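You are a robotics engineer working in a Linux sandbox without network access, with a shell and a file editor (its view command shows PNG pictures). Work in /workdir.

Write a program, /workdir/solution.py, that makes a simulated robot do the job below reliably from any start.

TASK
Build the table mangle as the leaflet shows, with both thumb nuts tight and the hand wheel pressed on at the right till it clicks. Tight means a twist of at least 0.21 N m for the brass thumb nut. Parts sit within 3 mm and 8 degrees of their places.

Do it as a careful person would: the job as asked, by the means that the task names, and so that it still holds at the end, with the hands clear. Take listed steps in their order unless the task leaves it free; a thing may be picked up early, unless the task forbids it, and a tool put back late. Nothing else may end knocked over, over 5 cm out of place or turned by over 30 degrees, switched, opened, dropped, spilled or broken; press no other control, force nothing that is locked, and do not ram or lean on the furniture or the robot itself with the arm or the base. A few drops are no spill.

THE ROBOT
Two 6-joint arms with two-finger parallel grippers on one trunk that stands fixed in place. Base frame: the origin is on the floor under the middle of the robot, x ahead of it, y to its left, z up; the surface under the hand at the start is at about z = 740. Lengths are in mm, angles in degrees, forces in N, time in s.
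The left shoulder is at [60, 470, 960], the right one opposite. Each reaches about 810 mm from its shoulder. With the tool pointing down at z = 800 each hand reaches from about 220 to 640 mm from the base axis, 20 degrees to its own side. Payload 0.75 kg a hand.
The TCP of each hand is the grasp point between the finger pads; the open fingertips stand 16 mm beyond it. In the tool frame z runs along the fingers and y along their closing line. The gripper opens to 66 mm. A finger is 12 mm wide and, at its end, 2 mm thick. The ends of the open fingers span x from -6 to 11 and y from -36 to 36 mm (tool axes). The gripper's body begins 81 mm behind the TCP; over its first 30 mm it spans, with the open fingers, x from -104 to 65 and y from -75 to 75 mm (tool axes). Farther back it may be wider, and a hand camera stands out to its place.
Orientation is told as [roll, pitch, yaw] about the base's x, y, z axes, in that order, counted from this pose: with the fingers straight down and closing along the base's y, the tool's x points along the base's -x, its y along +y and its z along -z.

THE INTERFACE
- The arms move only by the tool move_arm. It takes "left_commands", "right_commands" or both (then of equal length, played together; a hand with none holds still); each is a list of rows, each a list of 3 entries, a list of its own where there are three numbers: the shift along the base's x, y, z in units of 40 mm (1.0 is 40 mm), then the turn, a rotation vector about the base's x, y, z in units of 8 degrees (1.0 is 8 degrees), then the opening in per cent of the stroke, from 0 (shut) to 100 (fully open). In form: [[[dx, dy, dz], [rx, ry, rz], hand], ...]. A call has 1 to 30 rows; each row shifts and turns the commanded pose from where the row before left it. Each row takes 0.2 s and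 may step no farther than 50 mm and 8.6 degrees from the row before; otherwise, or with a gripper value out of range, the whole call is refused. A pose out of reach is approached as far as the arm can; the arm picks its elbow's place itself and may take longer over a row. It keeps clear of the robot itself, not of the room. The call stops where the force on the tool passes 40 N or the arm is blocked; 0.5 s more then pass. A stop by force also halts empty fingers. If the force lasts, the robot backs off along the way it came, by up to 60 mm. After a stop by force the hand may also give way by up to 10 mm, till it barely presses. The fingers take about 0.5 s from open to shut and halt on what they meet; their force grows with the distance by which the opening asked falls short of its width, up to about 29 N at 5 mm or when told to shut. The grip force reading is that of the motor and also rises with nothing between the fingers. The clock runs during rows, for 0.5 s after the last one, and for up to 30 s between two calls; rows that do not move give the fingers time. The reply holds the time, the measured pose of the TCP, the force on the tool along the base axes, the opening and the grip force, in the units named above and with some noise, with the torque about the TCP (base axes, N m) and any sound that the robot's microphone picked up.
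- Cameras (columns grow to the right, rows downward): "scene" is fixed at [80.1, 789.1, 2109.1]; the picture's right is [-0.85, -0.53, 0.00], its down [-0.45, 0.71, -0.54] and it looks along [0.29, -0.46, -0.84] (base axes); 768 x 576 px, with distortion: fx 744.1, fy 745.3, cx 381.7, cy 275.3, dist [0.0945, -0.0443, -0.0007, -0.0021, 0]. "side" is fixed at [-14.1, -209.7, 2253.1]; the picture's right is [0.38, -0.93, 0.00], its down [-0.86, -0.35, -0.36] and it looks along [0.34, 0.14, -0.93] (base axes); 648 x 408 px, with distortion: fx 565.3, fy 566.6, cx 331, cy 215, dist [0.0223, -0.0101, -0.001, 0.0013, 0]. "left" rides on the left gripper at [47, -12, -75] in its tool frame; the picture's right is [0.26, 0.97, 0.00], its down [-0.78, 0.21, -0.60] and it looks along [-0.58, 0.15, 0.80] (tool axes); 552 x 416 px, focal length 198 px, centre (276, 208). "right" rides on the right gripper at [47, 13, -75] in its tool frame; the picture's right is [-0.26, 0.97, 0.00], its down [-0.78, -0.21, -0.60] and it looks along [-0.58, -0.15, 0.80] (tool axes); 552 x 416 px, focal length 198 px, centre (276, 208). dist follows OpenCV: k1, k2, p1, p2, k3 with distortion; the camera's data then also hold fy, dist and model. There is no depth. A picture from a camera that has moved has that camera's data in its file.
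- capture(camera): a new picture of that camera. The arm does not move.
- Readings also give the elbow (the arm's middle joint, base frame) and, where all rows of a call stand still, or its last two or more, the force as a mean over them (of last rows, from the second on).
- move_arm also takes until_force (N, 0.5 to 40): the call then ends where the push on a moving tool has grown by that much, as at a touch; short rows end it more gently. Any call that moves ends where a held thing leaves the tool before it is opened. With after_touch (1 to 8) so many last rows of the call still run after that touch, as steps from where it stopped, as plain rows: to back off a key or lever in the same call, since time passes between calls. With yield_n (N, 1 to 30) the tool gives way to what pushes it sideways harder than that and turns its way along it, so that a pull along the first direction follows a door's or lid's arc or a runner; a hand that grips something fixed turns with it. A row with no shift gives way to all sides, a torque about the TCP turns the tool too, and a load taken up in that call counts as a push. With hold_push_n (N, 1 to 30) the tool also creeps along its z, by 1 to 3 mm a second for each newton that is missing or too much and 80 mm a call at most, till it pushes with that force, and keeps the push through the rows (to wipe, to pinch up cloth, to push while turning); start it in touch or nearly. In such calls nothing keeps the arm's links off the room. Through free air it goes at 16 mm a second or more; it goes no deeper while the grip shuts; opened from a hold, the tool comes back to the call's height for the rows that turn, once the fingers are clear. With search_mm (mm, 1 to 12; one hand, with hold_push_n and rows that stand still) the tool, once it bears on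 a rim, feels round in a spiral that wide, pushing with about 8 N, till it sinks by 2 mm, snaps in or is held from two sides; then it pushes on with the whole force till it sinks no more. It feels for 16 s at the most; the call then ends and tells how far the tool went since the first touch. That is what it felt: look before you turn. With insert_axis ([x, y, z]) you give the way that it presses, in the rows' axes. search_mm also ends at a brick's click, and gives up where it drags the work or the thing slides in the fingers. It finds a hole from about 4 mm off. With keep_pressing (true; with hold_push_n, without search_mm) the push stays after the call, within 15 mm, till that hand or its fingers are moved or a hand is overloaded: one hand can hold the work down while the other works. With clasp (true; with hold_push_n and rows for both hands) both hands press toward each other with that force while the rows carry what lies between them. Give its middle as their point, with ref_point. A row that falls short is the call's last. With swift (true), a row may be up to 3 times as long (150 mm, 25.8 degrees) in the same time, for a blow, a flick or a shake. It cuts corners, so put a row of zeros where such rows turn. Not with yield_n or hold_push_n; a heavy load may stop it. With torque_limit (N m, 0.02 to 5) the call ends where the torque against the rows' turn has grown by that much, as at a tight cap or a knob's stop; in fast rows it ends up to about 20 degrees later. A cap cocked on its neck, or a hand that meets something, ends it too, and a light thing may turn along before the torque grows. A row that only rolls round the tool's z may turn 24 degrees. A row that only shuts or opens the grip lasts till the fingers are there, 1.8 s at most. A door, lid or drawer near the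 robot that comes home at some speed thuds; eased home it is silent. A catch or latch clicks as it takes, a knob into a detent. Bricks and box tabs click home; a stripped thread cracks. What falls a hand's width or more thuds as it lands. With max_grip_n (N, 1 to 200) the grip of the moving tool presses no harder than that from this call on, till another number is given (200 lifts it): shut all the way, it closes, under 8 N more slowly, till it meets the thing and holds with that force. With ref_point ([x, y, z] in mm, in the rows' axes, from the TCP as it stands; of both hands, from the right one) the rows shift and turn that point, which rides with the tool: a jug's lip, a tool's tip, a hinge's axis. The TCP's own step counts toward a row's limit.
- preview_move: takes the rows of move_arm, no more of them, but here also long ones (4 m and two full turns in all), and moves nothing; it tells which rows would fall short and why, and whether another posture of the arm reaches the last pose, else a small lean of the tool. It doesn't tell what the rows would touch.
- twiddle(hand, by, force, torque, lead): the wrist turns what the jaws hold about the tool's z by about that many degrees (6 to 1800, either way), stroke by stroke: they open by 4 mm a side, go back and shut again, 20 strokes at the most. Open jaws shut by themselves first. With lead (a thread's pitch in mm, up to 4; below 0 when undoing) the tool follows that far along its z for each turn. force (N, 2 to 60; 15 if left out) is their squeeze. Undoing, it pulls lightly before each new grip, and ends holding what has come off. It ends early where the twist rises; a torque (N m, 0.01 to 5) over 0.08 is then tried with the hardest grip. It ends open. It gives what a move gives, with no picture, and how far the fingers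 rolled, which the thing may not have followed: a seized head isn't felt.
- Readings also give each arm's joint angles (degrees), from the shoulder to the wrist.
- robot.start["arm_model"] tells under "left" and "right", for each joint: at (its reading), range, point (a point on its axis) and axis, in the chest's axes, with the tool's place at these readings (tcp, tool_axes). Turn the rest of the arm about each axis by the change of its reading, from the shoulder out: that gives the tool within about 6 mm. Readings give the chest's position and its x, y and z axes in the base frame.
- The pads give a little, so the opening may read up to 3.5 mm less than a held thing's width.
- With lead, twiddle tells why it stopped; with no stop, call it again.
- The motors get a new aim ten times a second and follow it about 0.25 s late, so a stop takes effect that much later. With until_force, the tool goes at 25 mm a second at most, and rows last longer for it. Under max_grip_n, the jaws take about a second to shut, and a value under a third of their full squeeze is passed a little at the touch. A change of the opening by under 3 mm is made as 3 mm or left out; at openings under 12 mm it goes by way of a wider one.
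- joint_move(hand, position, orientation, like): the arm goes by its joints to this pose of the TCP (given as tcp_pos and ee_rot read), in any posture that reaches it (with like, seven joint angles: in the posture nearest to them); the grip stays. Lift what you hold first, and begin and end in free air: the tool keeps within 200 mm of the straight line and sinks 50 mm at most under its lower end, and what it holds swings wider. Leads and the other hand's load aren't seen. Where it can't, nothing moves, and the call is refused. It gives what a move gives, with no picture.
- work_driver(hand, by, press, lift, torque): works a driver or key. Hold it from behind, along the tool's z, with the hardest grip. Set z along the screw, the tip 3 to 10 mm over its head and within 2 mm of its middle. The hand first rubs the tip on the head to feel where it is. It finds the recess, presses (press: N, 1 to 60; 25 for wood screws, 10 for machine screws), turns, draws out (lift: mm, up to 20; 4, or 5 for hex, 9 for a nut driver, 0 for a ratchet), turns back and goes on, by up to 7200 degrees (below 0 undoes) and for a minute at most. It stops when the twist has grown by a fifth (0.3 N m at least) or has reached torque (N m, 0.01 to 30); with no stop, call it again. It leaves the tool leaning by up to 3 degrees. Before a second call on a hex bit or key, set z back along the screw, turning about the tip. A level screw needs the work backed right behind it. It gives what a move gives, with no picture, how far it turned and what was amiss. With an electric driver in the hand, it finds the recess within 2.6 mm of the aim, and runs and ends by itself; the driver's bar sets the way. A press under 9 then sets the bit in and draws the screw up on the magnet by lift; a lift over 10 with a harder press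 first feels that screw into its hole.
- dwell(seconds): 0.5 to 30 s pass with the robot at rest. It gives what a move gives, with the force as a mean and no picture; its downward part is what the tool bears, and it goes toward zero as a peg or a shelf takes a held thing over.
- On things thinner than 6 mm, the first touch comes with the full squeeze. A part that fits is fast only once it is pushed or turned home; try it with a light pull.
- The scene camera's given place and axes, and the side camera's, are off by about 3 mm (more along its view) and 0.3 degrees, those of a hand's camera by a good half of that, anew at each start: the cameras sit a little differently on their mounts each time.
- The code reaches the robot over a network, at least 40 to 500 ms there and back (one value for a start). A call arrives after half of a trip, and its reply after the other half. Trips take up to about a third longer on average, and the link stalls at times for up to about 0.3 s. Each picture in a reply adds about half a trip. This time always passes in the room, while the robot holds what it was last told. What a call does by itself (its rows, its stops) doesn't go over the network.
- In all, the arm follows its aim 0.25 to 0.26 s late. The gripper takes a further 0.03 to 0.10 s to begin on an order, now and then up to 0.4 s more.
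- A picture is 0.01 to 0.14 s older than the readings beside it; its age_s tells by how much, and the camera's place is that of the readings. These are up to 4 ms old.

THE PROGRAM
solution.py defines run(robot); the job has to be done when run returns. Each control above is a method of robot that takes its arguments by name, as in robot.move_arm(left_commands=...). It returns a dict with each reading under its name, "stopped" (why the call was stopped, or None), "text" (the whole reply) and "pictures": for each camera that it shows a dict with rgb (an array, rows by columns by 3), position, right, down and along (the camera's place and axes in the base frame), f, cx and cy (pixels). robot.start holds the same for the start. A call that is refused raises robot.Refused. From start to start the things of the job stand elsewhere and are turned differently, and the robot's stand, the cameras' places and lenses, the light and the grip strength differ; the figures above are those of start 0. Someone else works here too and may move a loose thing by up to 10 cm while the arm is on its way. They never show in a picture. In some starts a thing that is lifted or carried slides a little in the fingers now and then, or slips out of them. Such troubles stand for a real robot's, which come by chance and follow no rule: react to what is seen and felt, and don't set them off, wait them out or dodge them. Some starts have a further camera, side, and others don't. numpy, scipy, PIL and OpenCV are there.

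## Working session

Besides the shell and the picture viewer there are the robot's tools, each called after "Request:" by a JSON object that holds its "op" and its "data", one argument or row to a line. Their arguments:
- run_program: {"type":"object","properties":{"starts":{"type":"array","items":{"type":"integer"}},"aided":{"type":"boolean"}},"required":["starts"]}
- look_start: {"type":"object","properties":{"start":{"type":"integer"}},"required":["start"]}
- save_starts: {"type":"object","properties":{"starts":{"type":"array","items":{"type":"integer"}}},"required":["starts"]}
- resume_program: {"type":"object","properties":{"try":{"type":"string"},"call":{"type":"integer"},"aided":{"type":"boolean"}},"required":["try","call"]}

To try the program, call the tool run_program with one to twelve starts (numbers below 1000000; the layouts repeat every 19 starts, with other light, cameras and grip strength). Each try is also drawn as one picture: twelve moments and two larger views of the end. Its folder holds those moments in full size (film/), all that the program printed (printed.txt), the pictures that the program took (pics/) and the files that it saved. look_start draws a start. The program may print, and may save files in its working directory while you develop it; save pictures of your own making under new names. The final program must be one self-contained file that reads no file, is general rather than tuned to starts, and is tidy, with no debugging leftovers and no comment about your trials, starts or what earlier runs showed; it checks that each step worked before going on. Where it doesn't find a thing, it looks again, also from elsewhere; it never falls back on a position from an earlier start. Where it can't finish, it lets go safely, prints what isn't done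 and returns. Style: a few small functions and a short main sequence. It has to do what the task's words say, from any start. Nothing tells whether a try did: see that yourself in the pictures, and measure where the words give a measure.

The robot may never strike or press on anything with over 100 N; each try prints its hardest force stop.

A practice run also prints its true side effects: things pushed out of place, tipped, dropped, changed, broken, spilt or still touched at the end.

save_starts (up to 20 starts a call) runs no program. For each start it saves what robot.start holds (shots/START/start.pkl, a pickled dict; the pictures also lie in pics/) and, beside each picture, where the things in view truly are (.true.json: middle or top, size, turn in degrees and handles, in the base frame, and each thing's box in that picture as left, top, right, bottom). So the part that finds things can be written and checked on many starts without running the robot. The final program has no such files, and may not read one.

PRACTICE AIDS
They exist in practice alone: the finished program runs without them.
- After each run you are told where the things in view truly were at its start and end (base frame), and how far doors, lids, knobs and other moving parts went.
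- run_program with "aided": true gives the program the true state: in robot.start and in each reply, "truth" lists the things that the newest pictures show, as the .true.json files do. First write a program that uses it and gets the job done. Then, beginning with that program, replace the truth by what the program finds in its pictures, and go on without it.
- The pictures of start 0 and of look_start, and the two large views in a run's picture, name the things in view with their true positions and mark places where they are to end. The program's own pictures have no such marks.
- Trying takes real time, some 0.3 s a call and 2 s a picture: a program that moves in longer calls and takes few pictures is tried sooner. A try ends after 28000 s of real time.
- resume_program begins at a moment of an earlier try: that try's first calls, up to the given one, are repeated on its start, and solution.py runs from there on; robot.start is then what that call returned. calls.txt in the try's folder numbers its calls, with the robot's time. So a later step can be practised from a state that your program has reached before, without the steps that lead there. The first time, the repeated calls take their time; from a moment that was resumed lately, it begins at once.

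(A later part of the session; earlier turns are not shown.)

View /workdir/runs/046_start38/sheet_10.jpg

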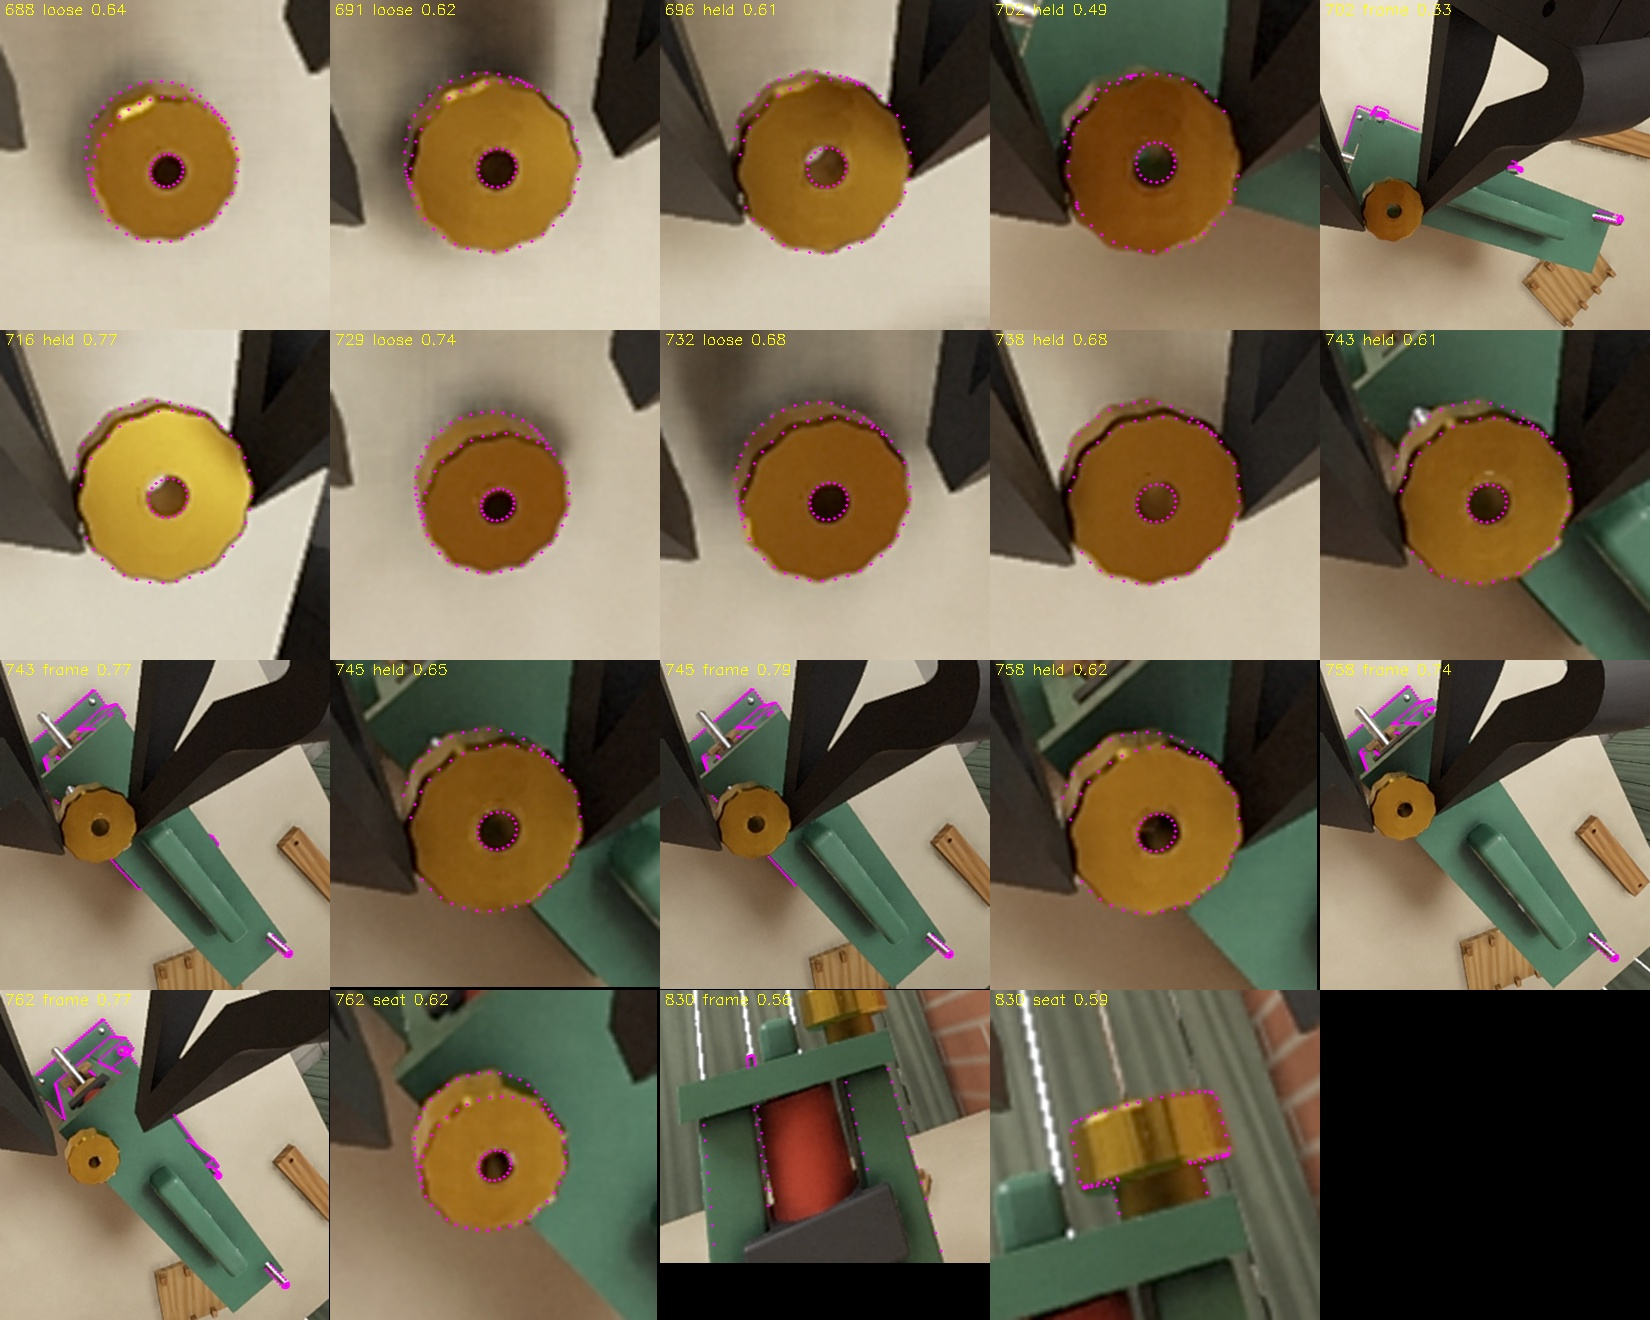

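Request:
{"op": "run_program", "data": {
  "starts": [39,40,41,42,43,44,46,47,48,50,52,53]
}}

```text
start 39: the program ran to its end; ended at 1813 s after 1088 calls; force stops 0; side effects: none; picture: runs/047_start39/film.png
truly, at the start (base frame, mm): drip pan middle [412.0, -161.0, 752.0], turned -107.0 degrees; wooden bearing middle [413.0, 309.0, 753.0], turned -79.0 degrees; pressure block middle [469.0, 88.0, 754.0], turned -125.0 degrees; rubber buffer middle [412.0, 21.0, 752.0], turned -70.0 degrees; wooden bearing middle [423.0, 239.0, 753.0], turned -70.0 degrees; pressure block middle [463.0, 170.0, 754.0], turned -108.0 degrees; rubber buffer middle [471.0, -40.0, 752.0], turned -72.0 degrees; grey roller middle [694.0, 465.0, 768.0], turned -152.0 degrees; cream roller middle [612.0, 438.0, 768.0], turned 28.0 degrees; top bar middle [491.0, 451.0, 753.0], turned -91.0 degrees; feed board middle [385.0, 477.0, 746.0], turned -81.0 degrees; brass thumb nut middle [562.0, -89.0, 748.0], turned -70.0 degrees; brass thumb nut middle [502.0, -142.0, 748.0], turned -125.0 degrees; hand wheel middle [596.0, -208.0, 757.0], turned -103.0 degrees
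truly, at the end (base frame, mm): drip pan middle [589.0, 150.0, 764.0], turned -90.0 degrees; wooden bearing middle [590.0, 246.0, 803.0], turned -90.0 degrees; pressure block middle [590.0, 55.0, 876.0], turned -90.0 degrees; rubber buffer middle [589.0, 245.0, 893.0], turned -59.0 degrees; wooden bearing middle [590.0, 56.0, 803.0], turned -90.0 degrees; pressure block middle [590.0, 245.0, 876.0], turned -90.0 degrees; rubber buffer middle [589.0, 55.0, 893.0], turned -48.0 degrees; grey roller middle [591.0, 137.0, 810.0], turned 0.0 degrees; cream roller middle [589.0, 151.0, 850.0], turned 0.0 degrees; top bar middle [589.0, 151.0, 920.0], turned -90.0 degrees; feed board middle [537.0, 149.0, 814.0], turned -90.0 degrees; brass thumb nut middle [570.0, 245.0, 924.0], turned 29.0 degrees; hand wheel middle [591.0, 11.0, 810.0], turned -180.0 degrees

start 40: the program ran to its end; ended at 2202 s after 1212 calls; force stops 0; side effects: none; picture: runs/047_start40/film.png
truly, at the start (base frame, mm): drip pan middle [432.0, -233.0, 752.0], turned -96.0 degrees; wooden bearing middle [454.0, 224.0, 753.0], turned -104.0 degrees; pressure block middle [362.0, 75.0, 754.0], turned -111.0 degrees; rubber buffer middle [465.0, -19.0, 752.0], turned -100.0 degrees; wooden bearing middle [424.0, 84.0, 753.0], turned -110.0 degrees; pressure block middle [376.0, 20.0, 754.0], turned -120.0 degrees; rubber buffer middle [407.0, -96.0, 752.0], turned -81.0 degrees; grey roller middle [688.0, 433.0, 768.0], turned 163.0 degrees; cream roller middle [612.0, 472.0, 768.0], turned -17.0 degrees; top bar middle [505.0, 404.0, 753.0], turned -85.0 degrees; feed board middle [386.0, 424.0, 746.0], turned -99.0 degrees; brass thumb nut middle [539.0, -129.0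, 748.0], turned -105.0 degrees; brass thumb nut middle [543.0, -191.0, 748.0], turned -85.0 degrees; hand wheel middle [631.0, -172.0, 757.0], turned -84.0 degrees
truly, at the end (base frame, mm): drip pan middle [589.0, 103.0, 764.0], turned -90.0 degrees; wooden bearing middle [590.0, 196.0, 803.0], turned -90.0 degrees; rubber buffer middle [591.0, 194.0, 894.0], turned -33.0 degrees; wooden bearing middle [590.0, 5.0, 803.0], turned -89.0 degrees; pressure block middle [590.0, 5.0, 876.0], turned 90.0 degrees; rubber buffer middle [590.0, 5.0, 894.0], turned -111.0 degrees; grey roller middle [590.0, 87.0, 810.0], turned 0.0 degrees; cream roller middle [590.0, 101.0, 850.0], turned 0.0 degrees; top bar middle [590.0, 101.0, 920.0], turned -90.0 degrees; feed board middle [537.0, 99.0, 814.0], turned -90.0 degrees; brass thumb nut middle [570.0, 195.0, 924.0], turned -18.0 degrees; brass thumb nut middle [609.0, 5.0, 924.0], turned -27.0 degrees; hand wheel middle [591.0, -39.0, 810.0], turned -180.0 degrees

start 41: the program ran to its end; ended at 1992 s after 1209 calls; force stops 0; side effects: none; picture: runs/047_start41/film.png
truly, at the start (base frame, mm): drip pan middle [434.0, -237.0, 752.0], turned -81.0 degrees; wooden bearing middle [436.0, 214.0, 753.0], turned -76.0 degrees; pressure block middle [388.0, 45.0, 754.0], turned -86.0 degrees; rubber buffer middle [417.0, -58.0, 752.0], turned -101.0 degrees; wooden bearing middle [430.0, 159.0, 753.0], turned -87.0 degrees; pressure block middle [367.0, -26.0, 754.0], turned -89.0 degrees; rubber buffer middle [513.0, -139.0, 752.0], turned -57.0 degrees; grey roller middle [672.0, 431.0, 768.0], turned -166.0 degrees; cream roller middle [586.0, 424.0, 768.0], turned 14.0 degrees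; top bar middle [470.0, 459.0, 753.0], turned -90.0 degrees; feed board middle [377.0, 442.0, 746.0], turned -87.0 degrees; brass thumb nut middle [568.0, -140.0, 748.0], turned -110.0 degrees; brass thumb nut middle [509.0, -253.0, 748.0], turned -90.0 degrees; hand wheel middle [595.0, -234.0, 757.0], turned -81.0 degrees
truly, at the end (base frame, mm): drip pan middle [589.0, 102.0, 764.0], turned -90.0 degrees; wooden bearing middle [590.0, 196.0, 803.0], turned -90.0 degrees; pressure block middle [590.0, 195.0, 876.0], turned -90.0 degrees; rubber buffer middle [591.0, 195.0, 894.0], turned -67.0 degrees; wooden bearing middle [590.0, 5.0, 803.0], turned -90.0 degrees; pressure block middle [590.0, 5.0, 876.0], turned -90.0 degrees; rubber buffer middle [592.0, 5.0, 893.0], turned -109.0 degrees; grey roller middle [590.0, 87.0, 810.0], turned 0.0 degrees; cream roller middle [590.0, 101.0, 850.0], turned 0.0 degrees; top bar middle [590.0, 100.0, 920.0], turned -90.0 degrees; feed board middle [537.0, 100.0, 814.0], turned 90.0 degrees; brass thumb nut middle [570.0, 195.0, 924.0], turned 21.0 degrees; brass thumb nut middle [609.0, 5.0, 924.0], turned 150.0 degrees; hand wheel middle [590.0, -39.0, 810.0], turned -180.0 degrees

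start 42: the program ran to its end; ended at 374 s after 261 calls; force stops 8, the hardest at 62 N; side effects: none; picture: runs/047_start42/film.png
truly, at the start (base frame, mm): drip pan middle [398.0, -208.0, 752.0], turned -68.0 degrees; wooden bearing middle [470.0, 173.0, 753.0], turned -77.0 degrees; pressure block middle [450.0, 71.0, 754.0], turned -95.0 degrees; rubber buffer middle [392.0, -90.0, 752.0], turned -101.0 degrees; wooden bearing middle [369.0, 100.0, 753.0], turned -67.0 degrees; pressure block middle [474.0, -30.0, 754.0], turned -93.0 degrees; rubber buffer middle [362.0, 10.0, 752.0], turned -76.0 degrees; grey roller middle [727.0, 426.0, 768.0], turned 174.0 degrees; cream roller middle [644.0, 449.0, 768.0], turned -6.0 degrees; top bar middle [476.0, 366.0, 753.0], turned -86.0 degrees; feed board middle [374.0, 428.0, 746.0], turned -93.0 degrees; brass thumb nut middle [602.0, -138.0, 748.0], turned -111.0 degrees; brass thumb nut middle [496.0, -183.0, 748.0], turned -74.0 degrees; hand wheel middle [631.0, -303.0, 757.0], turned -63.0 degrees
truly, at the end (base frame, mm): drip pan middle [589.0, 102.0, 764.0], turned -90.0 degrees; wooden bearing middle [470.0, 173.0, 753.0], turned -77.0 degrees; pressure block middle [450.0, 71.0, 754.0], turned -95.0 degrees; rubber buffer middle [392.0, -90.0, 752.0], turned -101.0 degrees; wooden bearing middle [590.0, 5.0, 803.0], turned -89.0 degrees; pressure block middle [474.0, -30.0, 754.0], turned -93.0 degrees; rubber buffer middle [362.0, 10.0, 752.0], turned -76.0 degrees; grey roller middle [727.0, 426.0, 768.0], turned 174.0 degrees; cream roller middle [644.0, 449.0, 768.0], turned -6.0 degrees; top bar middle [476.0, 366.0, 753.0], turned -86.0 degrees; feed board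 middle [374.0, 428.0, 746.0], turned -93.0 degrees; brass thumb nut middle [602.0, -138.0, 748.0], turned -111.0 degrees; brass thumb nut middle [496.0, -183.0, 748.0], turned -74.0 degrees; hand wheel middle [631.0, -303.0, 757.0], turned -63.0 degrees; mangle leaflet middle [853.0, -164.0, 873.0], turned -82.0 degrees

start 43: the program ran to its end; ended at 500 s after 164 calls; force stops 0; side effects: none; picture: runs/047_start43/film.png
truly, at the start (base frame, mm): drip pan middle [433.0, -281.0, 752.0], turned -87.0 degrees; wooden bearing middle [531.0, 242.0, 753.0], turned -123.0 degrees; pressure block middle [485.0, 90.0, 754.0], turned -110.0 degrees; rubber buffer middle [511.0, 14.0, 752.0], turned -110.0 degrees; wooden bearing middle [469.0, 179.0, 753.0], turned -59.0 degrees; pressure block middle [433.0, -43.0, 754.0], turned -124.0 degrees; rubber buffer middle [425.0, 28.0, 752.0], turned -103.0 degrees; grey roller middle [706.0, 375.0, 768.0], turned -172.0 degrees; cream roller middle [620.0, 378.0, 768.0], turned 8.0 degrees; top bar middle [526.0, 425.0, 753.0], turned -85.0 degrees; feed board middle [420.0, 422.0, 746.0], turned -92.0 degrees; brass thumb nut middle [555.0, -201.0, 748.0], turned -106.0 degrees; brass thumb nut middle [588.0, -280.0, 748.0], turned -86.0 degrees; hand wheel middle [665.0, -178.0, 757.0], turned -66.0 degrees
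truly, at the end (base frame, mm): drip pan middle [433.0, -281.0, 752.0], turned -87.0 degrees; wooden bearing middle [531.0, 242.0, 753.0], turned -123.0 degrees; pressure block middle [485.0, 90.0, 754.0], turned -110.0 degrees; rubber buffer middle [511.0, 14.0, 752.0], turned -110.0 degrees; wooden bearing middle [469.0, 179.0, 753.0], turned -59.0 degrees; pressure block middle [433.0, -43.0, 754.0], turned -124.0 degrees; rubber buffer middle [425.0, 28.0, 752.0], turned -103.0 degrees; grey roller middle [706.0, 375.0, 768.0], turned -172.0 degrees; cream roller middle [620.0, 378.0, 768.0], turned 8.0 degrees; top bar middle [526.0, 425.0, 753.0], turned -85.0 degrees; feed board middle [420.0, 422.0, 746.0], turned -92.0 degrees; brass thumb nut middle [555.0, -201.0, 748.0], turned -106.0 degrees; brass thumb nut middle [588.0, -280.0, 748.0], turned -86.0 degrees; hand wheel middle [665.0, -178.0, 757.0], turned -66.0 degrees

start 44: the program ran to its end; ended at 1904 s after 1415 calls; force stops 0; side effects: mangle buffer0 is still touched; picture: runs/047_start44/film.png
truly, at the start (base frame, mm): drip pan middle [436.0, -271.0, 752.0], turned -80.0 degrees; wooden bearing middle [406.0, 271.0, 753.0], turned -59.0 degrees; pressure block middle [461.0, 168.0, 754.0], turned -83.0 degrees; rubber buffer middle [506.0, -192.0, 752.0], turned -88.0 degrees; wooden bearing middle [389.0, 177.0, 753.0], turned -110.0 degrees; pressure block middle [381.0, 58.0, 754.0], turned -102.0 degrees; rubber buffer middle [475.0, -32.0, 752.0], turned -126.0 degrees; grey roller middle [775.0, 299.0, 768.0], turned -152.0 degrees; cream roller middle [694.0, 271.0, 768.0], turned 28.0 degrees; top bar middle [524.0, 339.0, 753.0], turned -117.0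 degrees; feed board middle [372.0, 459.0, 746.0], turned -93.0 degrees; brass thumb nut middle [596.0, -118.0, 748.0], turned -79.0 degrees; brass thumb nut middle [426.0, -145.0, 748.0], turned -70.0 degrees; hand wheel middle [598.0, -295.0, 757.0], turned -108.0 degrees
truly, at the end (base frame, mm): drip pan middle [589.0, 102.0, 764.0], turned -90.0 degrees; wooden bearing middle [590.0, 195.0, 803.0], turned -90.0 degrees; pressure block middle [590.0, 195.0, 876.0], turned -90.0 degrees; rubber buffer middle [589.0, 5.0, 931.0], turned -71.0 degrees; wooden bearing middle [590.0, 5.0, 803.0], turned -90.0 degrees; pressure block middle [590.0, 5.0, 876.0], turned -90.0 degrees; rubber buffer middle [475.0, -32.0, 752.0], turned -126.0 degrees; grey roller middle [589.0, 85.0, 810.0], turned 0.0 degrees; cream roller middle [589.0, 101.0, 850.0], turned 0.0 degrees; top bar middle [423.0, 278.0, 753.0], turned 64.0 degrees; feed board middle [372.0, 459.0, 746.0], turned -93.0 degrees; brass thumb nut middle [596.0, -118.0, 748.0], turned -79.0 degrees; brass thumb nut middle [426.0, -145.0, 748.0], turned -70.0 degrees; hand wheel middle [598.0, -295.0, 757.0], turned -108.0 degrees; mangle leaflet middle [834.0, -246.0, 873.0], turned -78.0 degrees; roller rest middle [691.0, 321.0, 748.0], turned -63.0 degrees

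start 46: the program ran to its end; ended at 1662 s after 1503 calls; force stops 0; side effects: mangle bar is still touched; picture: runs/047_start46/film.png
truly, at the start (base frame, mm): drip pan middle [433.0, -221.0, 752.0], turned -102.0 degrees; wooden bearing middle [464.0, 304.0, 753.0], turned -99.0 degrees; pressure block middle [474.0, 86.0, 754.0], turned -73.0 degrees; rubber buffer middle [360.0, -33.0, 752.0], turned -60.0 degrees; wooden bearing middle [410.0, 84.0, 753.0], turned -70.0 degrees; pressure block middle [448.0, -4.0, 754.0], turned -101.0 degrees; rubber buffer middle [549.0, -61.0, 752.0], turned -103.0 degrees; grey roller middle [672.0, 455.0, 768.0], turned -163.0 degrees; cream roller middle [587.0, 444.0, 768.0], turned 17.0 degrees; top bar middle [481.0, 458.0, 753.0], turned -94.0 degrees; feed board middle [389.0, 467.0, 746.0], turned -88.0 degrees; brass thumb nut middle [606.0, -125.0, 748.0], turned -55.0 degrees; brass thumb nut middle [510.0, -163.0, 748.0], turned -86.0 degrees; hand wheel middle [620.0, -290.0, 757.0], turned -113.0 degrees
truly, at the end (base frame, mm): drip pan middle [589.0, 103.0, 764.0], turned 90.0 degrees; wooden bearing middle [590.0, 196.0, 803.0], turned -90.0 degrees; pressure block middle [590.0, 195.0, 876.0], turned -90.0 degrees; rubber buffer middle [591.0, 195.0, 894.0], turned 36.0 degrees; wooden bearing middle [590.0, 5.0, 803.0], turned -90.0 degrees; pressure block middle [590.0, 6.0, 876.0], turned -90.0 degrees; rubber buffer middle [591.0, 6.0, 893.0], turned -107.0 degrees; grey roller middle [590.0, 87.0, 810.0], turned 0.0 degrees; cream roller middle [590.0, 99.0, 850.0], turned 0.0 degrees; top bar middle [588.0, 124.0, 949.0], turned -91.0 degrees; feed board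 middle [389.0, 467.0, 746.0], turned -88.0 degrees; brass thumb nut middle [606.0, -125.0, 748.0], turned -55.0 degrees; brass thumb nut middle [510.0, -163.0, 748.0], turned -86.0 degrees; hand wheel middle [620.0, -290.0, 757.0], turned -113.0 degrees; mangle leaflet middle [861.0, -112.0, 873.0], turned -84.0 degrees; roller rest middle [627.0, 456.0, 748.0], turned -73.0 degrees

start 47: the program ran to its end; ended at 1969 s after 1053 calls; force stops 1, the hardest at 40 N; side effects: none; picture: runs/047_start47/film.png
truly, at the start (base frame, mm): drip pan middle [406.0, -242.0, 752.0], turned -71.0 degrees; wooden bearing middle [403.0, 238.0, 753.0], turned -113.0 degrees; pressure block middle [461.0, 62.0, 754.0], turned -89.0 degrees; rubber buffer middle [457.0, -19.0, 752.0], turned -68.0 degrees; wooden bearing middle [431.0, 159.0, 753.0], turned -75.0 degrees; pressure block middle [517.0, -56.0, 754.0], turned -103.0 degrees; rubber buffer middle [411.0, 12.0, 752.0], turned -67.0 degrees; grey roller middle [680.0, 407.0, 768.0], turned -161.0 degrees; cream roller middle [595.0, 393.0, 768.0], turned 19.0 degrees; top bar middle [473.0, 403.0, 753.0], turned -93.0 degrees; feed board middle [375.0, 394.0, 746.0], turned -94.0 degrees; brass thumb nut middle [532.0, -196.0, 748.0], turned -61.0 degrees; brass thumb nut middle [573.0, -267.0, 748.0], turned -119.0 degrees; hand wheel middle [673.0, -282.0, 757.0], turned -102.0 degrees
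truly, at the end (base frame, mm): drip pan middle [589.0, 101.0, 764.0], turned 90.0 degrees; wooden bearing middle [590.0, 196.0, 803.0], turned -90.0 degrees; pressure block middle [590.0, 195.0, 876.0], turned -90.0 degrees; rubber buffer middle [589.0, 5.0, 894.0], turned -152.0 degrees; wooden bearing middle [590.0, 5.0, 803.0], turned -89.0 degrees; pressure block middle [590.0, 5.0, 876.0], turned -90.0 degrees; rubber buffer middle [590.0, 195.0, 893.0], turned -52.0 degrees; grey roller middle [590.0, 87.0, 810.0], turned 1.0 degrees; cream roller middle [591.0, 101.0, 850.0], turned 0.0 degrees; top bar middle [589.0, 100.0, 920.0], turned -90.0 degrees; feed board middle [537.0, 99.0, 814.0], turned 90.0 degrees; brass thumb nut middle [570.0, 195.0, 924.0], turned 48.0 degrees; brass thumb nut middle [609.0, 5.0, 924.0], turned -117.0 degrees; hand wheel middle [591.0, -39.0, 810.0], turned -179.0 degrees

start 48: the program ran to its end; ended at 1001 s after 636 calls; force stops 0; side effects: mangle buffer1 is still touched; picture: runs/047_start48/film.png
truly, at the start (base frame, mm): drip pan middle [423.0, -290.0, 752.0], turned -78.0 degrees; wooden bearing middle [384.0, 225.0, 753.0], turned -99.0 degrees; pressure block middle [470.0, 19.0, 754.0], turned -100.0 degrees; rubber buffer middle [521.0, -55.0, 752.0], turned -118.0 degrees; wooden bearing middle [456.0, 261.0, 753.0], turned -63.0 degrees; pressure block middle [389.0, 3.0, 754.0], turned -102.0 degrees; rubber buffer middle [456.0, -120.0, 752.0], turned -74.0 degrees; grey roller middle [649.0, 373.0, 768.0], turned 177.0 degrees; cream roller middle [565.0, 391.0, 768.0], turned -3.0 degrees; top bar middle [472.0, 424.0, 753.0], turned -95.0 degrees; feed board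 middle [378.0, 383.0, 746.0], turned -91.0 degrees; brass thumb nut middle [428.0, -169.0, 748.0], turned -87.0 degrees; brass thumb nut middle [507.0, -146.0, 748.0], turned -82.0 degrees; hand wheel middle [610.0, -235.0, 757.0], turned -126.0 degrees
truly, at the end (base frame, mm): drip pan middle [589.0, 101.0, 764.0], turned -90.0 degrees; wooden bearing middle [590.0, 5.0, 803.0], turned -90.0 degrees; pressure block middle [590.0, 196.0, 876.0], turned -90.0 degrees; rubber buffer middle [521.0, -55.0, 752.0], turned -118.0 degrees; wooden bearing middle [590.0, 196.0, 803.0], turned -90.0 degrees; pressure block middle [590.0, 5.0, 876.0], turned -90.0 degrees; rubber buffer middle [589.0, 5.0, 929.0], turned -152.0 degrees; grey roller middle [590.0, 86.0, 810.0], turned 0.0 degrees; cream roller middle [591.0, 100.0, 850.0], turned 0.0 degrees; top bar middle [472.0, 424.0, 753.0], turned -95.0 degrees; feed board middle [378.0, 383.0, 746.0], turned -91.0 degrees; brass thumb nut middle [428.0, -169.0, 748.0], turned -87.0 degrees; brass thumb nut middle [507.0, -146.0, 748.0], turned -82.0 degrees; hand wheel middle [610.0, -235.0, 757.0], turned -126.0 degrees; mangle leaflet middle [811.0, -91.0, 873.0], turned -87.0 degrees; roller rest middle [606.0, 389.0, 748.0], turned -93.0 degrees

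start 50: the program ran to its end; ended at 2098 s after 1339 calls; force stops 0; side effects: none; picture: runs/047_start50/film.png
truly, at the start (base frame, mm): drip pan middle [417.0, -242.0, 752.0], turned -66.0 degrees; wooden bearing middle [462.0, 223.0, 753.0], turned -94.0 degrees; pressure block middle [395.0, 102.0, 754.0], turned -76.0 degrees; rubber buffer middle [393.0, -29.0, 752.0], turned -75.0 degrees; wooden bearing middle [455.0, 130.0, 753.0], turned -99.0 degrees; pressure block middle [449.0, 44.0, 754.0], turned -96.0 degrees; rubber buffer middle [457.0, -117.0, 752.0], turned -69.0 degrees; grey roller middle [710.0, 393.0, 768.0], turned 146.0 degrees; cream roller middle [647.0, 452.0, 768.0], turned -34.0 degrees; top bar middle [496.0, 404.0, 753.0], turned -108.0 degrees; feed board middle [375.0, 391.0, 746.0], turned -96.0 degrees; brass thumb nut middle [560.0, -215.0, 748.0], turned -123.0 degrees; brass thumb nut middle [530.0, -332.0, 748.0], turned -91.0 degrees; hand wheel middle [657.0, -188.0, 757.0], turned -86.0 degrees
truly, at the end (base frame, mm): drip pan middle [590.0, 101.0, 764.0], turned -90.0 degrees; wooden bearing middle [590.0, 196.0, 803.0], turned -90.0 degrees; pressure block middle [590.0, 195.0, 876.0], turned -90.0 degrees; rubber buffer middle [589.0, 196.0, 893.0], turned -35.0 degrees; wooden bearing middle [590.0, 5.0, 803.0], turned -90.0 degrees; pressure block middle [590.0, 5.0, 876.0], turned -90.0 degrees; rubber buffer middle [590.0, 5.0, 893.0], turned -67.0 degrees; grey roller middle [591.0, 87.0, 810.0], turned 0.0 degrees; cream roller middle [589.0, 100.0, 850.0], turned 0.0 degrees; top bar middle [589.0, 101.0, 920.0], turned 90.0 degrees; feed board middle [537.0, 99.0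, 814.0], turned -90.0 degrees; brass thumb nut middle [571.0, 195.0, 924.0], turned 146.0 degrees; brass thumb nut middle [610.0, 5.0, 924.0], turned 154.0 degrees; hand wheel middle [591.0, -39.0, 810.0], turned -180.0 degrees

start 52: the program ran to its end; ended at 1932 s after 1170 calls; force stops 0; side effects: none; picture: runs/047_start52/film.png
truly, at the start (base frame, mm): drip pan middle [435.0, -274.0, 752.0], turned -82.0 degrees; wooden bearing middle [378.0, 265.0, 753.0], turned -115.0 degrees; pressure block middle [375.0, 80.0, 754.0], turned -64.0 degrees; rubber buffer middle [377.0, 29.0, 752.0], turned -62.0 degrees; wooden bearing middle [450.0, 195.0, 753.0], turned -61.0 degrees; pressure block middle [434.0, 85.0, 754.0], turned -81.0 degrees; rubber buffer middle [578.0, -101.0, 752.0], turned -56.0 degrees; grey roller middle [759.0, 393.0, 768.0], turned 170.0 degrees; cream roller middle [678.0, 422.0, 768.0], turned -10.0 degrees; top bar middle [535.0, 453.0, 753.0], turned -74.0 degrees; feed board middle [406.0, 472.0, 746.0], turned -86.0 degrees; brass thumb nut middle [516.0, -100.0, 748.0], turned -112.0 degrees; brass thumb nut middle [512.0, -204.0, 748.0], turned -85.0 degrees; hand wheel middle [618.0, -285.0, 757.0], turned -85.0 degrees
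truly, at the end (base frame, mm): drip pan middle [589.0, 102.0, 764.0], turned -90.0 degrees; wooden bearing middle [590.0, 196.0, 803.0], turned -90.0 degrees; pressure block middle [590.0, 5.0, 876.0], turned -90.0 degrees; rubber buffer middle [590.0, 195.0, 894.0], turned 34.0 degrees; wooden bearing middle [590.0, 5.0, 803.0], turned -90.0 degrees; pressure block middle [590.0, 195.0, 876.0], turned -90.0 degrees; rubber buffer middle [589.0, 6.0, 894.0], turned -62.0 degrees; grey roller middle [590.0, 87.0, 810.0], turned 0.0 degrees; cream roller middle [590.0, 101.0, 850.0], turned 0.0 degrees; top bar middle [591.0, 100.0, 920.0], turned -90.0 degrees; feed board middle [538.0, 99.0, 814.0], turned 90.0 degrees; brass thumb nut middle [570.0, 195.0, 924.0], turned -11.0 degrees; brass thumb nut middle [609.0, 5.0, 924.0], turned -61.0 degrees; hand wheel middle [591.0, -39.0, 810.0], turned -180.0 degrees

start 53: the program ran to its end; ended at 446 s after 199 calls; force stops 0; side effects: mangle pan is still touched; picture: runs/047_start53/film.png
truly, at the start (base frame, mm): drip pan middle [441.0, -281.0, 752.0], turned -91.0 degrees; wooden bearing middle [436.0, 258.0, 753.0], turned -52.0 degrees; pressure block middle [427.0, 69.0, 754.0], turned -103.0 degrees; rubber buffer middle [459.0, -102.0, 752.0], turned -95.0 degrees; wooden bearing middle [525.0, 191.0, 753.0], turned -79.0 degrees; pressure block middle [521.0, 107.0, 754.0], turned -63.0 degrees; rubber buffer middle [412.0, -63.0, 752.0], turned -97.0 degrees; grey roller middle [740.0, 360.0, 768.0], turned 150.0 degrees; cream roller middle [673.0, 414.0, 768.0], turned -30.0 degrees; top bar middle [535.0, 432.0, 753.0], turned -94.0 degrees; feed board middle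 [425.0, 422.0, 746.0], turned -86.0 degrees; brass thumb nut middle [574.0, -213.0, 748.0], turned -80.0 degrees; brass thumb nut middle [509.0, -148.0, 748.0], turned -73.0 degrees; hand wheel middle [700.0, -268.0, 757.0], turned -126.0 degrees
truly, at the end (base frame, mm): drip pan middle [419.0, 1.0, 1023.0], turned -108.0 degrees; wooden bearing middle [436.0, 258.0, 753.0], turned -52.0 degrees; pressure block middle [427.0, 69.0, 754.0], turned -103.0 degrees; rubber buffer middle [459.0, -102.0, 752.0], turned -95.0 degrees; wooden bearing middle [525.0, 191.0, 753.0], turned -79.0 degrees; pressure block middle [521.0, 107.0, 754.0], turned -63.0 degrees; rubber buffer middle [412.0, -63.0, 752.0], turned -97.0 degrees; grey roller middle [740.0, 360.0, 768.0], turned 150.0 degrees; cream roller middle [673.0, 414.0, 768.0], turned -30.0 degrees; top bar middle [535.0, 432.0, 753.0], turned -94.0 degrees; feed board middle [425.0, 422.0, 746.0], turned -86.0 degrees; brass thumb nut middle [574.0, -213.0, 748.0], turned -80.0 degrees; brass thumb nut middle [509.0, -148.0, 748.0], turned -73.0 degrees; hand wheel middle [700.0, -268.0, 757.0], turned -126.0 degrees
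```

```bash
cd /workdir; python w/sum.py 047 | cut -c1-700 | uniq | head -150
```

```text
047_start39 L1 | 0@76 T P lt27^ s72 | 1@138 T lt54^ s77 | 2@189 T lt57v s66 | 3@245 T lt37^ s85 | 4@280 T lt37^ s82 | 5@322 T lt54v s69 | 6@361 T lt24^ s74 | 7@404 T lt42^ s76 | 8@442 T lt29^ s75 | 9@481 T lt25^ s75 | 10@518 T rt55v*** s71 s67 tw=0.29 | 11@678 T L T 
   !the thumb nut was not where it had been
   T lt31^*** s76 s64 tw=0.36 | 12@880 T P rt85v*** s76 | 13@1003 T rt74v <1077 snap> s45 push=30.0 ALL DONE 
   !cpu 391 calls 1087
047_start40 L2 | 0@85 
   !no way to bring the drip pan to its place
   
   !no way to bring the drip pan to its place
   
   !no way to bring the drip pan to its place
   
   !no way to bring the drip pan to its place
   T P lt26^ s61 s61 | 1@180 T lt48v****** 
   !the bearing has shifted in the fingers
   L T lt53^ s75 | 2@364 T lt47^ s69 | 3@414 T lt56v s76 | 4@451 T lt40^ s78 | 5@500 T L T lt54^ s77 | 6@560 T lt24^ s71 | 7@603 T rt53^ s70 | 8@642 T lt29^ s80 | 9@687 T lt48v s72 | 10@736 T rt55v s67 s73 tw=0.36 | 11@855 T L T lt31^ s74 s61 tw=0.33 | 12@990 T P rt88^*** s80 | 13@1120 T rt74v <1201 snap> s62 push=30.0 ALL DONE 
   !cpu 629 calls 1211
047_start41 L3 | 0@87 T P 
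   !the drip pan was not where it had been
   P lt17^ s68 | 1@160 T lt53^ s62 | 2@212 T lt53^ s75 | 3@266 T lt52^ s83 | 4@306 T lt34^ s63 | 5@352 T lt48v s65 | 6@383 T lt24^ s70 | 7@423 T rt57v s56 | 8@474 T lt30^* s75 | 9@530 T lt42v* s62 | 10@594 T L T rt51^ s68 s60 tw=0.36 | 11@735 T L T lt34^* s49 s63 tw=0.3 | 12@886 T P rt90^***** 
   !the feed board has shifted in the fingers
   P lt85^ s85 | 13@1122 T rt74v <1191 snap> s63 push=30.0 ALL DONE 
   !cpu 421 calls 1201
047_start42 L4 | 0@94 T P lt17^ s51 | 1@154 T lt48v**** <243 stopped in row 9 (left hand): the force on the tool passed its limit a> 
   !the left arm was stopped in row 9 (left hand): the force on the tool passed its limit at 40 N (the readings ar
   lt74v <247 stopped (left hand): the force on the tool passed its limit at 40 N (t> 
   !the left arm was stopped (left hand): the force on the tool passed its limit at 40 N (the readings are from af
   lt74v <250 stopped in row 4 (left hand): the force on the tool passed its limit a> 
   !the left arm was stopped in row 4 (left hand): the force on the tool passed its limit at 40 N (the readings ar
   
   !the bearing slipped out of the fingers
   <253 stopped in row 3 (left hand): the force on the tool passed its limit a> 
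   !the left arm was stopped in row 3 (left hand): the force on the tool passed its limit at 46 N (the readings ar
   <255 stopped in row 3 (left hand): the force on the tool passed its limit a> 
   !the left arm was stopped in row 3 (left hand): the force on the tool passed its limit at 56 N (the readings ar
   <257 stopped in row 3 (left hand): the force on the tool passed its limit a> 
   !the left arm was stopped in row 3 (left hand): the force on the tool passed its limit at 49 N (the readings ar
   <259 stopped in row 3 (left hand): the force on the tool passed its limit a> 
   !the left arm was stopped in row 3 (left hand): the force on the tool passed its limit at 56 N (the readings ar
   <261 stopped in row 3 (left hand): the force on the tool passed its limit a> 
   !the left arm was stopped in row 3 (left hand): the force on the tool passed its limit at 62 N (the readings ar
   FAILED the bearing is not in its place 
   !cpu 148 calls 261
047_start43 L5 | 0@96 
   !no way to bring the drip pan to its place
   
   !no way to bring the drip pan to its place
   
   !no way to bring the drip pan to its place
   
   !no way to bring the drip pan to its place
   
   !no way to bring the drip pan to its place
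   
   !no way to bring the drip pan to its place
   
   !no way to bring the drip pan to its place
   T 
   !the drip pan was not where it had been
   FAILED the drip pan is not in its place 
   !cpu 409 calls 164
047_start44 L6 | 0@89 
   !no way to bring the drip pan to its place
   T P lt30^ s71 | 1@162 T 
   !the bearing was not where it had been
   T lt48v******** 
   !the bearing does not go in
   lt56v******** 
   !the bearing does not go in
   lt55v******** 
   !the bearing does not go in
   lt54v******** 
   !the bearing does not go in
   lt54v******** 
   !the bearing does not go in
   lt54v*** 
   !the bearing has shifted in the fingers
   L T lt53^ s56 | 2@1036 T lt54^ s83 | 3@1088 T lt24^ S T lt65^ s79 | 4@1166 S T lt40^ s86 | 5@1227 T L T lt60^ s54 | 6@1296 T lt24^ s73 | 7@1334 T rt54v*** 
   !the right arm cannot go that way
   
   !no way to bring the buffer to its place
   
   !no way to bring the buffer to its place
   
   !no way to bring the buffer to its place
   
   !no way to bring the buffer to its place
   
   !no way to bring the buffer to its place
   
   !no way to bring the buffer to its place
   
   !no way to bring the buffer to its place
   FAILED the buffer is not in its place 
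   !cpu 710 calls 1414
047_start46 L8 | 0@81 T L T lt14v s67 | 1@145 T lt55v s74 | 2@193 T lt48^ s66 | 3@249 T lt56^ s83 | 4@289 T lt40^ s79 | 5@339 T lt48^ s77 | 6@382 T lt24^ s71 | 7@421 T rt56v** 
   !the right arm cannot go that way
   L T rt54^ s70 | 8@543 T lt30^* s75 | 9@618 T 
   !the top bar lies otherwise than was thought
   T lt42v******** 
   !the top bar does not go in
   lt46v******** 
   !the top bar does not go in
   lt49v****** 
   !the top bar has shifted in the fingers
   lt61v******* 
   !the top bar has shifted in the fingers
   lt60v******** 
   !the top bar does not go in
   lt61v******** 
   !the top bar does not go in
   lt62v* 
   !the left arm cannot go that way
   FAILED the top bar is not in its place 
   !cpu 316 calls 1503
047_start47 L9 | 0@87 T L T 
   !the drip pan was not where it had been
   T lt30^ s64 s47 | 1@165 T lt53^ s56 | 2@214 T lt50v s61 | 3@267 T lt57^ s61 | 4@307 T lt40^ s66 | 5@351 T lt49v s52 | 6@390 T lt24^ s59 | 7@429 T rt57v** s79 | 8@520 T lt29^ s63 | 9@567 T lt42v s60 | 10@606 T rt55v s67 s65 tw=0.33 | 11@723 T L T lt33^* s53 s55 tw=0.36 | 12@866 T P rt90^* s81 | 13@957 T rt74v <1036 snap stopped in row 1 (right hand): the force on the tool passed its l> s63 push=15 ALL DONE 
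   !cpu 471 calls 1047
047_start48 L10 | 0@85 T P lt26^ s76 s55 | 1@151 T lt54v* s65 | 2@216 T lt57v s59 | 3@276 T lt61^ s78 | 4@326 T lt40^ s72 | 5@373 T lt54v s73 | 6@415 T lt22^ s68 | 7@458 T rt53v******** 
   !the right arm cannot go that way
   
   !no way to bring the buffer to its place
   
   !no way to bring the buffer to its place
   
   !no way to bring the buffer to its place
   
   !no way to bring the buffer to its place
   
   !no way to bring the buffer to its place
   
   !no way to bring the buffer to its place
   
   !no way to bring the buffer to its place
   FAILED the buffer is not in its place 
   !cpu 407 calls 635
047_start50 L12 | 0@85 T P P P lt14v s56 | 1@201 T lt59v s69 | 2@256 T lt48^* s68 | 3@323 S T lt60^ s75 | 4@379 S T lt40^ s82 | 5@440 T lt53v s68 | 6@481 T lt23^ s69 | 7@523 T rt56v s62 | 8@571 T lt29^ s70 | 9@615 T lt48v 
   !the left arm cannot go that way
   lt47v**** s72 | 10@762 T L T rt48^*** s63 s58 tw=0.31 | 11@955 T L T lt33^* s73 s22 tw=0.33 s67 | 12@1121 
   !no way to bring the feed board to its place
   T P rt86v** s77 | 13@1226 T 
   !the hand wheel was not where it had been
   T rt74v <1328 snap> s54 push=31.5 ALL DONE 
   !cpu 700 calls 1338
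047_start52 L14 | 0@90 T L T lt16v s69 | 1@146 T lt55v s75 | 2@199 T lt49v s78 | 3@255 T lt24^ S T lt57^ s74 | 4@335 S T lt37^ s75 | 5@398 T lt54v***** s70 | 6@529 T lt23^ s67 | 7@567 T rt57v*** s77 | 8@668 T lt30^* s68 | 9@737 T lt48v s70 | 10@790 T rt55v s70 s56 tw=0.37 | 11@895 T L T lt30^ s66 s60 tw=0.37 | 12@1028 T P rt90^ s80 | 13@1086 T rt71v <1159 snap> s59 push=25.5 ALL DONE 
   !cpu 433 calls 1169
047_start53 L15 | 0@87 
   !no way to bring the drip pan to its place
   
   !no way to bring the drip pan to its place
```

```bash
cd /workdir; cat > w/st.sh <<'E'
#!/bin/bash
# st.sh run step exclude width
awk "/===== $2 /{f=1} /== SNAP/{if(f)exit} f" /workdir/runs/$1/printed.txt | grep -vE "${3:-zzzz}" | sed -E 's/ sd \[.*//; s/\[ +/[/g; s/ +/ /g; s/ [0-9]+s\]//; s/^\[//' | cut -c1-${4:-130}
E
chmod +x w/st.sh; w/st.sh 047_start44 1 'settle|glide|search' | head -75
```

```text
162 ===== 1 bearing -1
162 take:l c1.2 w25 t54 az-20v L26 z-1
171 loose bearing left 0.28 44 [4.1 -14.5 3.7 0. 0. 4. ]
the bearing was not where it had been
216 take:l c1.9 w25 t48 az-22v L9 z-1
224 loose bearing left 0.80 142 [0.4 0.8 -0.1 0.1 -0.1 0.2]
226 loose bearing left 0.75 132 [-0.2 -0.2 0.2 -0. -0. -0.1]
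228 width 24.4 25.0 33.0 [-0.2 0.3 0.7 -0.1 -0.1 0.3]
230 held bearing left 0.72 114 [0.3 0.1 0.2 0. 0. -0.1]
230 put:l c4.5 w25 t48 az-3v L1 z49
239 held bearing left 0.62 106 [-2.6 -1.3 -1.9 1.3 2.3 0.4]
239 frame left 0.49 112 [-0.5 0.9 0.2 -0.1 0. -0. ]
242 held bearing left 0.68 76 [4.6 0.3 -0.4 -0.2 4.6 -1. ]
242 frame left 0.83 171 [-0.8 -1.1 -0.7 -0. -0.4 -0. ]
246 approach [-0.6 -0.4 0.3 0. 0.2 -0.2] [0. 0. 0.]
247 slide 117.3 117.1 [-0.4 -0.3 117.3 -0.1 0.1 -0.1] [1.2 -2.1 -0.2]
248 slide 113.2 114.6 [-0.6 -0.3 113.2 0. 0.2 -0.1] [-0.9 0.6 -0.7]
249 slide 114.6 112.1 [0.5 0.2 114.6 -0. -0.2 0.2] [-0.5 1.6 -0.8]
250 slide 113.4 109.6 [-0.2 -1.9 113.4 -0.1 -0.3 -0.2] [-0.2 -0.2 2. ]
251 slide 113.0 107.1 [-0.1 -1.8 113. 0.5 -0.8 -0.6] [-3.1 -0.6 9.6]
251 poke
254 held bearing left 0.69 118 [1. 0.7 0.5 -0.4 1.9 0.2]
254 frame left 0.71 111 [0.7 -0.3 -0.3 0.1 0.1 0. ]
258 approach [0.5 0.8 0.9 0.1 0.1 0.1] [0. 0. 0.]
259 slide 113.8 117.7 [-0. 0.6 113.8 0.5 0.4 0. ] [-2.3 3. -0.7]
260 slide 113.0 113.3 [-0.1 -0.6 113. 0. 0. -0. ] [2.8 -4.6 -1.4]
261 slide 111.5 110.8 [-0.6 -1. 111.5 -0.1 -0.3 -0.1] [0.5 -3.6 0.8]
262 slide 111.2 108.3 [-0.7 -1.1 111.2 0.2 -0.3 -0.2] [-7. 7.1 1.4]
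263 slide 110.7 105.8 [-0.7 -0.8 110.7 0.5 -0.8 -0.3] [-4.1 1. 7.6]
264 slide 110.6 103.3 [-0.7 -1.1 110.6 0.4 -0.7 -0.4] [-10.2 7.6 5.2]
265 slide 110.6 100.8 [-0.5 -1. 110.6 0.4 -0.7 -0.3] [-9. 5.8 7.8]
266 slide 110.6 98.3 [-0.5 -1. 110.6 0.4 -0.9 -0.3] [-10.8 7. 8.2]
266 poke
269 held bearing left 0.69 126 [-0.8 -0.6 0.5 0.5 0.1 0.4]
269 frame left 0.76 105 [-0.2 0.1 0.3 -0. 0. -0.1]
273 approach [0.6 -1.4 5.1 -0.3 -0.3 -0. ] [0. 0. 0.]
277 approach [0.2 2.3 -3. 0.1 0. 0.2] [-0.4 1. -3. ]
281 approach [-0.4 -0.5 -0.1 -0. -0.1 0. ] [-0.5 0.1 -1.8]
282 slide 121.1 118.5 [0.2 -0.5 121.1 0. -0.1 0. ] [-0.7 -1.2 -0.5]
283 slide 115.5 116.0 [-0.5 -0.7 115.5 0. -0.1 -0.3] [-2.1 -0.1 0.7]
284 slide 115.5 113.5 [-0.2 -0.3 115.5 -0.1 -0.1 0. ] [-6.4 8.9 1.7]
285 slide 113.6 111.0 [-1.5 -1.4 113.6 -0.1 -0. -0.1] [-6.8 6.1 3.6]
286 slide 113.3 108.5 [-1.4 -1.5 113.3 0.3 -0.3 -0.3] [-7.5 6.1 6.7]
287 slide 113.2 106.0 [-1.3 -1.6 113.2 0.4 -0.5 -0.4] [-8.5 6.8 7.4]
288 slide 113.3 103.5 [-1.4 -1.6 113.3 0.5 -0.7 -0.5] [-10.8 8.7 9.2]
288 poke
291 held bearing left 0.76 143 [-0.5 0.7 0.3 -0.4 -0. 0. ]
291 frame left 0.77 114 [0.4 0.1 -0.2 0. 0. 0.1]
295 approach [0.8 1.1 -2.8 0.3 0.2 -0.1] [0. 0. 0.]
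296 slide 114.5 114.0 [0.6 0.6 114.5 -0. -0. -0.1] [-0.3 0.6 0.4]
297 slide 111.5 111.5 [0.3 -0.3 111.5 0.2 -0. -0.2] [-1.9 5.1 -0.4]
298 slide 111.0 109.0 [0.4 -0.2 111. 0.1 -0.1 -0.1] [-3.5 5.8 -0.9]
299 slide 107.1 106.5 [0.8 -0. 107.1 0.1 -0.2 0.2] [-2.6 1.7 0.5]
300 slide 106.5 98.5 [0.9 -0.3 106.5 -0.5 -0.7 0.5] [-3.2 3.4 5.3]
301 slide 105.1 90.5 [1.5 -0.8 105.1 -0.3 -1.2 0.5] [-9.3 7.9 9.6]
302 slide 104.8 82.5 [1.9 -1. 104.8 -0.6 -1.8 0.3] [-12.8 10.8 14.4]
302 poke
305 held bearing left 0.66 121 [0.5 -0.4 0. 0.4 -0.2 -0.1]
305 frame left 0.78 112 [-0.5 -0.2 0.1 0.1 -0. -0. ]
309 approach [0.6 0.7 0.8 -0.1 0. 0.3] [0. 0. 0.]
310 slide 119.4 117.6 [0.6 0.5 119.4 0.3 -0.1 0. ] [1.5 -1.3 0.5]
311 slide 116.9 115.1 [0.3 -0.3 116.9 -0.3 -0.1 0. ] [-0.3 3.7 -1. ]
312 slide 113.9 112.6 [0. -0.1 113.9 -0. -0. -0.2] [-0.9 0.7 1.4]
313 slide 113.8 110.1 [1.1 -0.1 113.8 -0.4 -0.4 0.1] [-0.9 2.4 0.5]
314 slide 112.5 107.6 [2.1 1.1 112.5 -0.1 -0.5 -0.1] [-1.3 2. 4.7]
315 slide 111.4 105.1 [1.3 0.9 111.4 0.2 -0.4 -0.1] [-5.5 6.8 5.7]
316 slide 111.3 102.6 [1.4 0.9 111.3 0.3 -0.7 -0.2] [-5. 3.6 7.3]
317 slide 111.2 100.1 [1.4 1. 111.2 0.4 -0.9 -0.2] [-6.7 7.1 8.1]
317 poke
320 held bearing left 0.75 129 [-0.4 -0.1 -0.5 -0.3 -0.3 0.2]
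320 frame left 0.75 160 [0. -0.2 -0.1 -0.1 0. 0. ]
324 approach [0.2 0.4 1.3 -0.1 -0.2 0.2] [0. 0. 0.]
325 slide 116.5 118.1 [-0.1 0. 116.5 0.4 0. -0.1] [-1.8 2.9 0.1]
326 slide 116.2 115.6 [-0.4 -0.1 116.2 0.2 0.1 0. ] [1.3 -1.9 -1.6]
327 slide 113.9 113.1 [-0.6 -1.5 113.9 -0.4 -0.4 -0.3] [1.7 -2.3 0.9]
```

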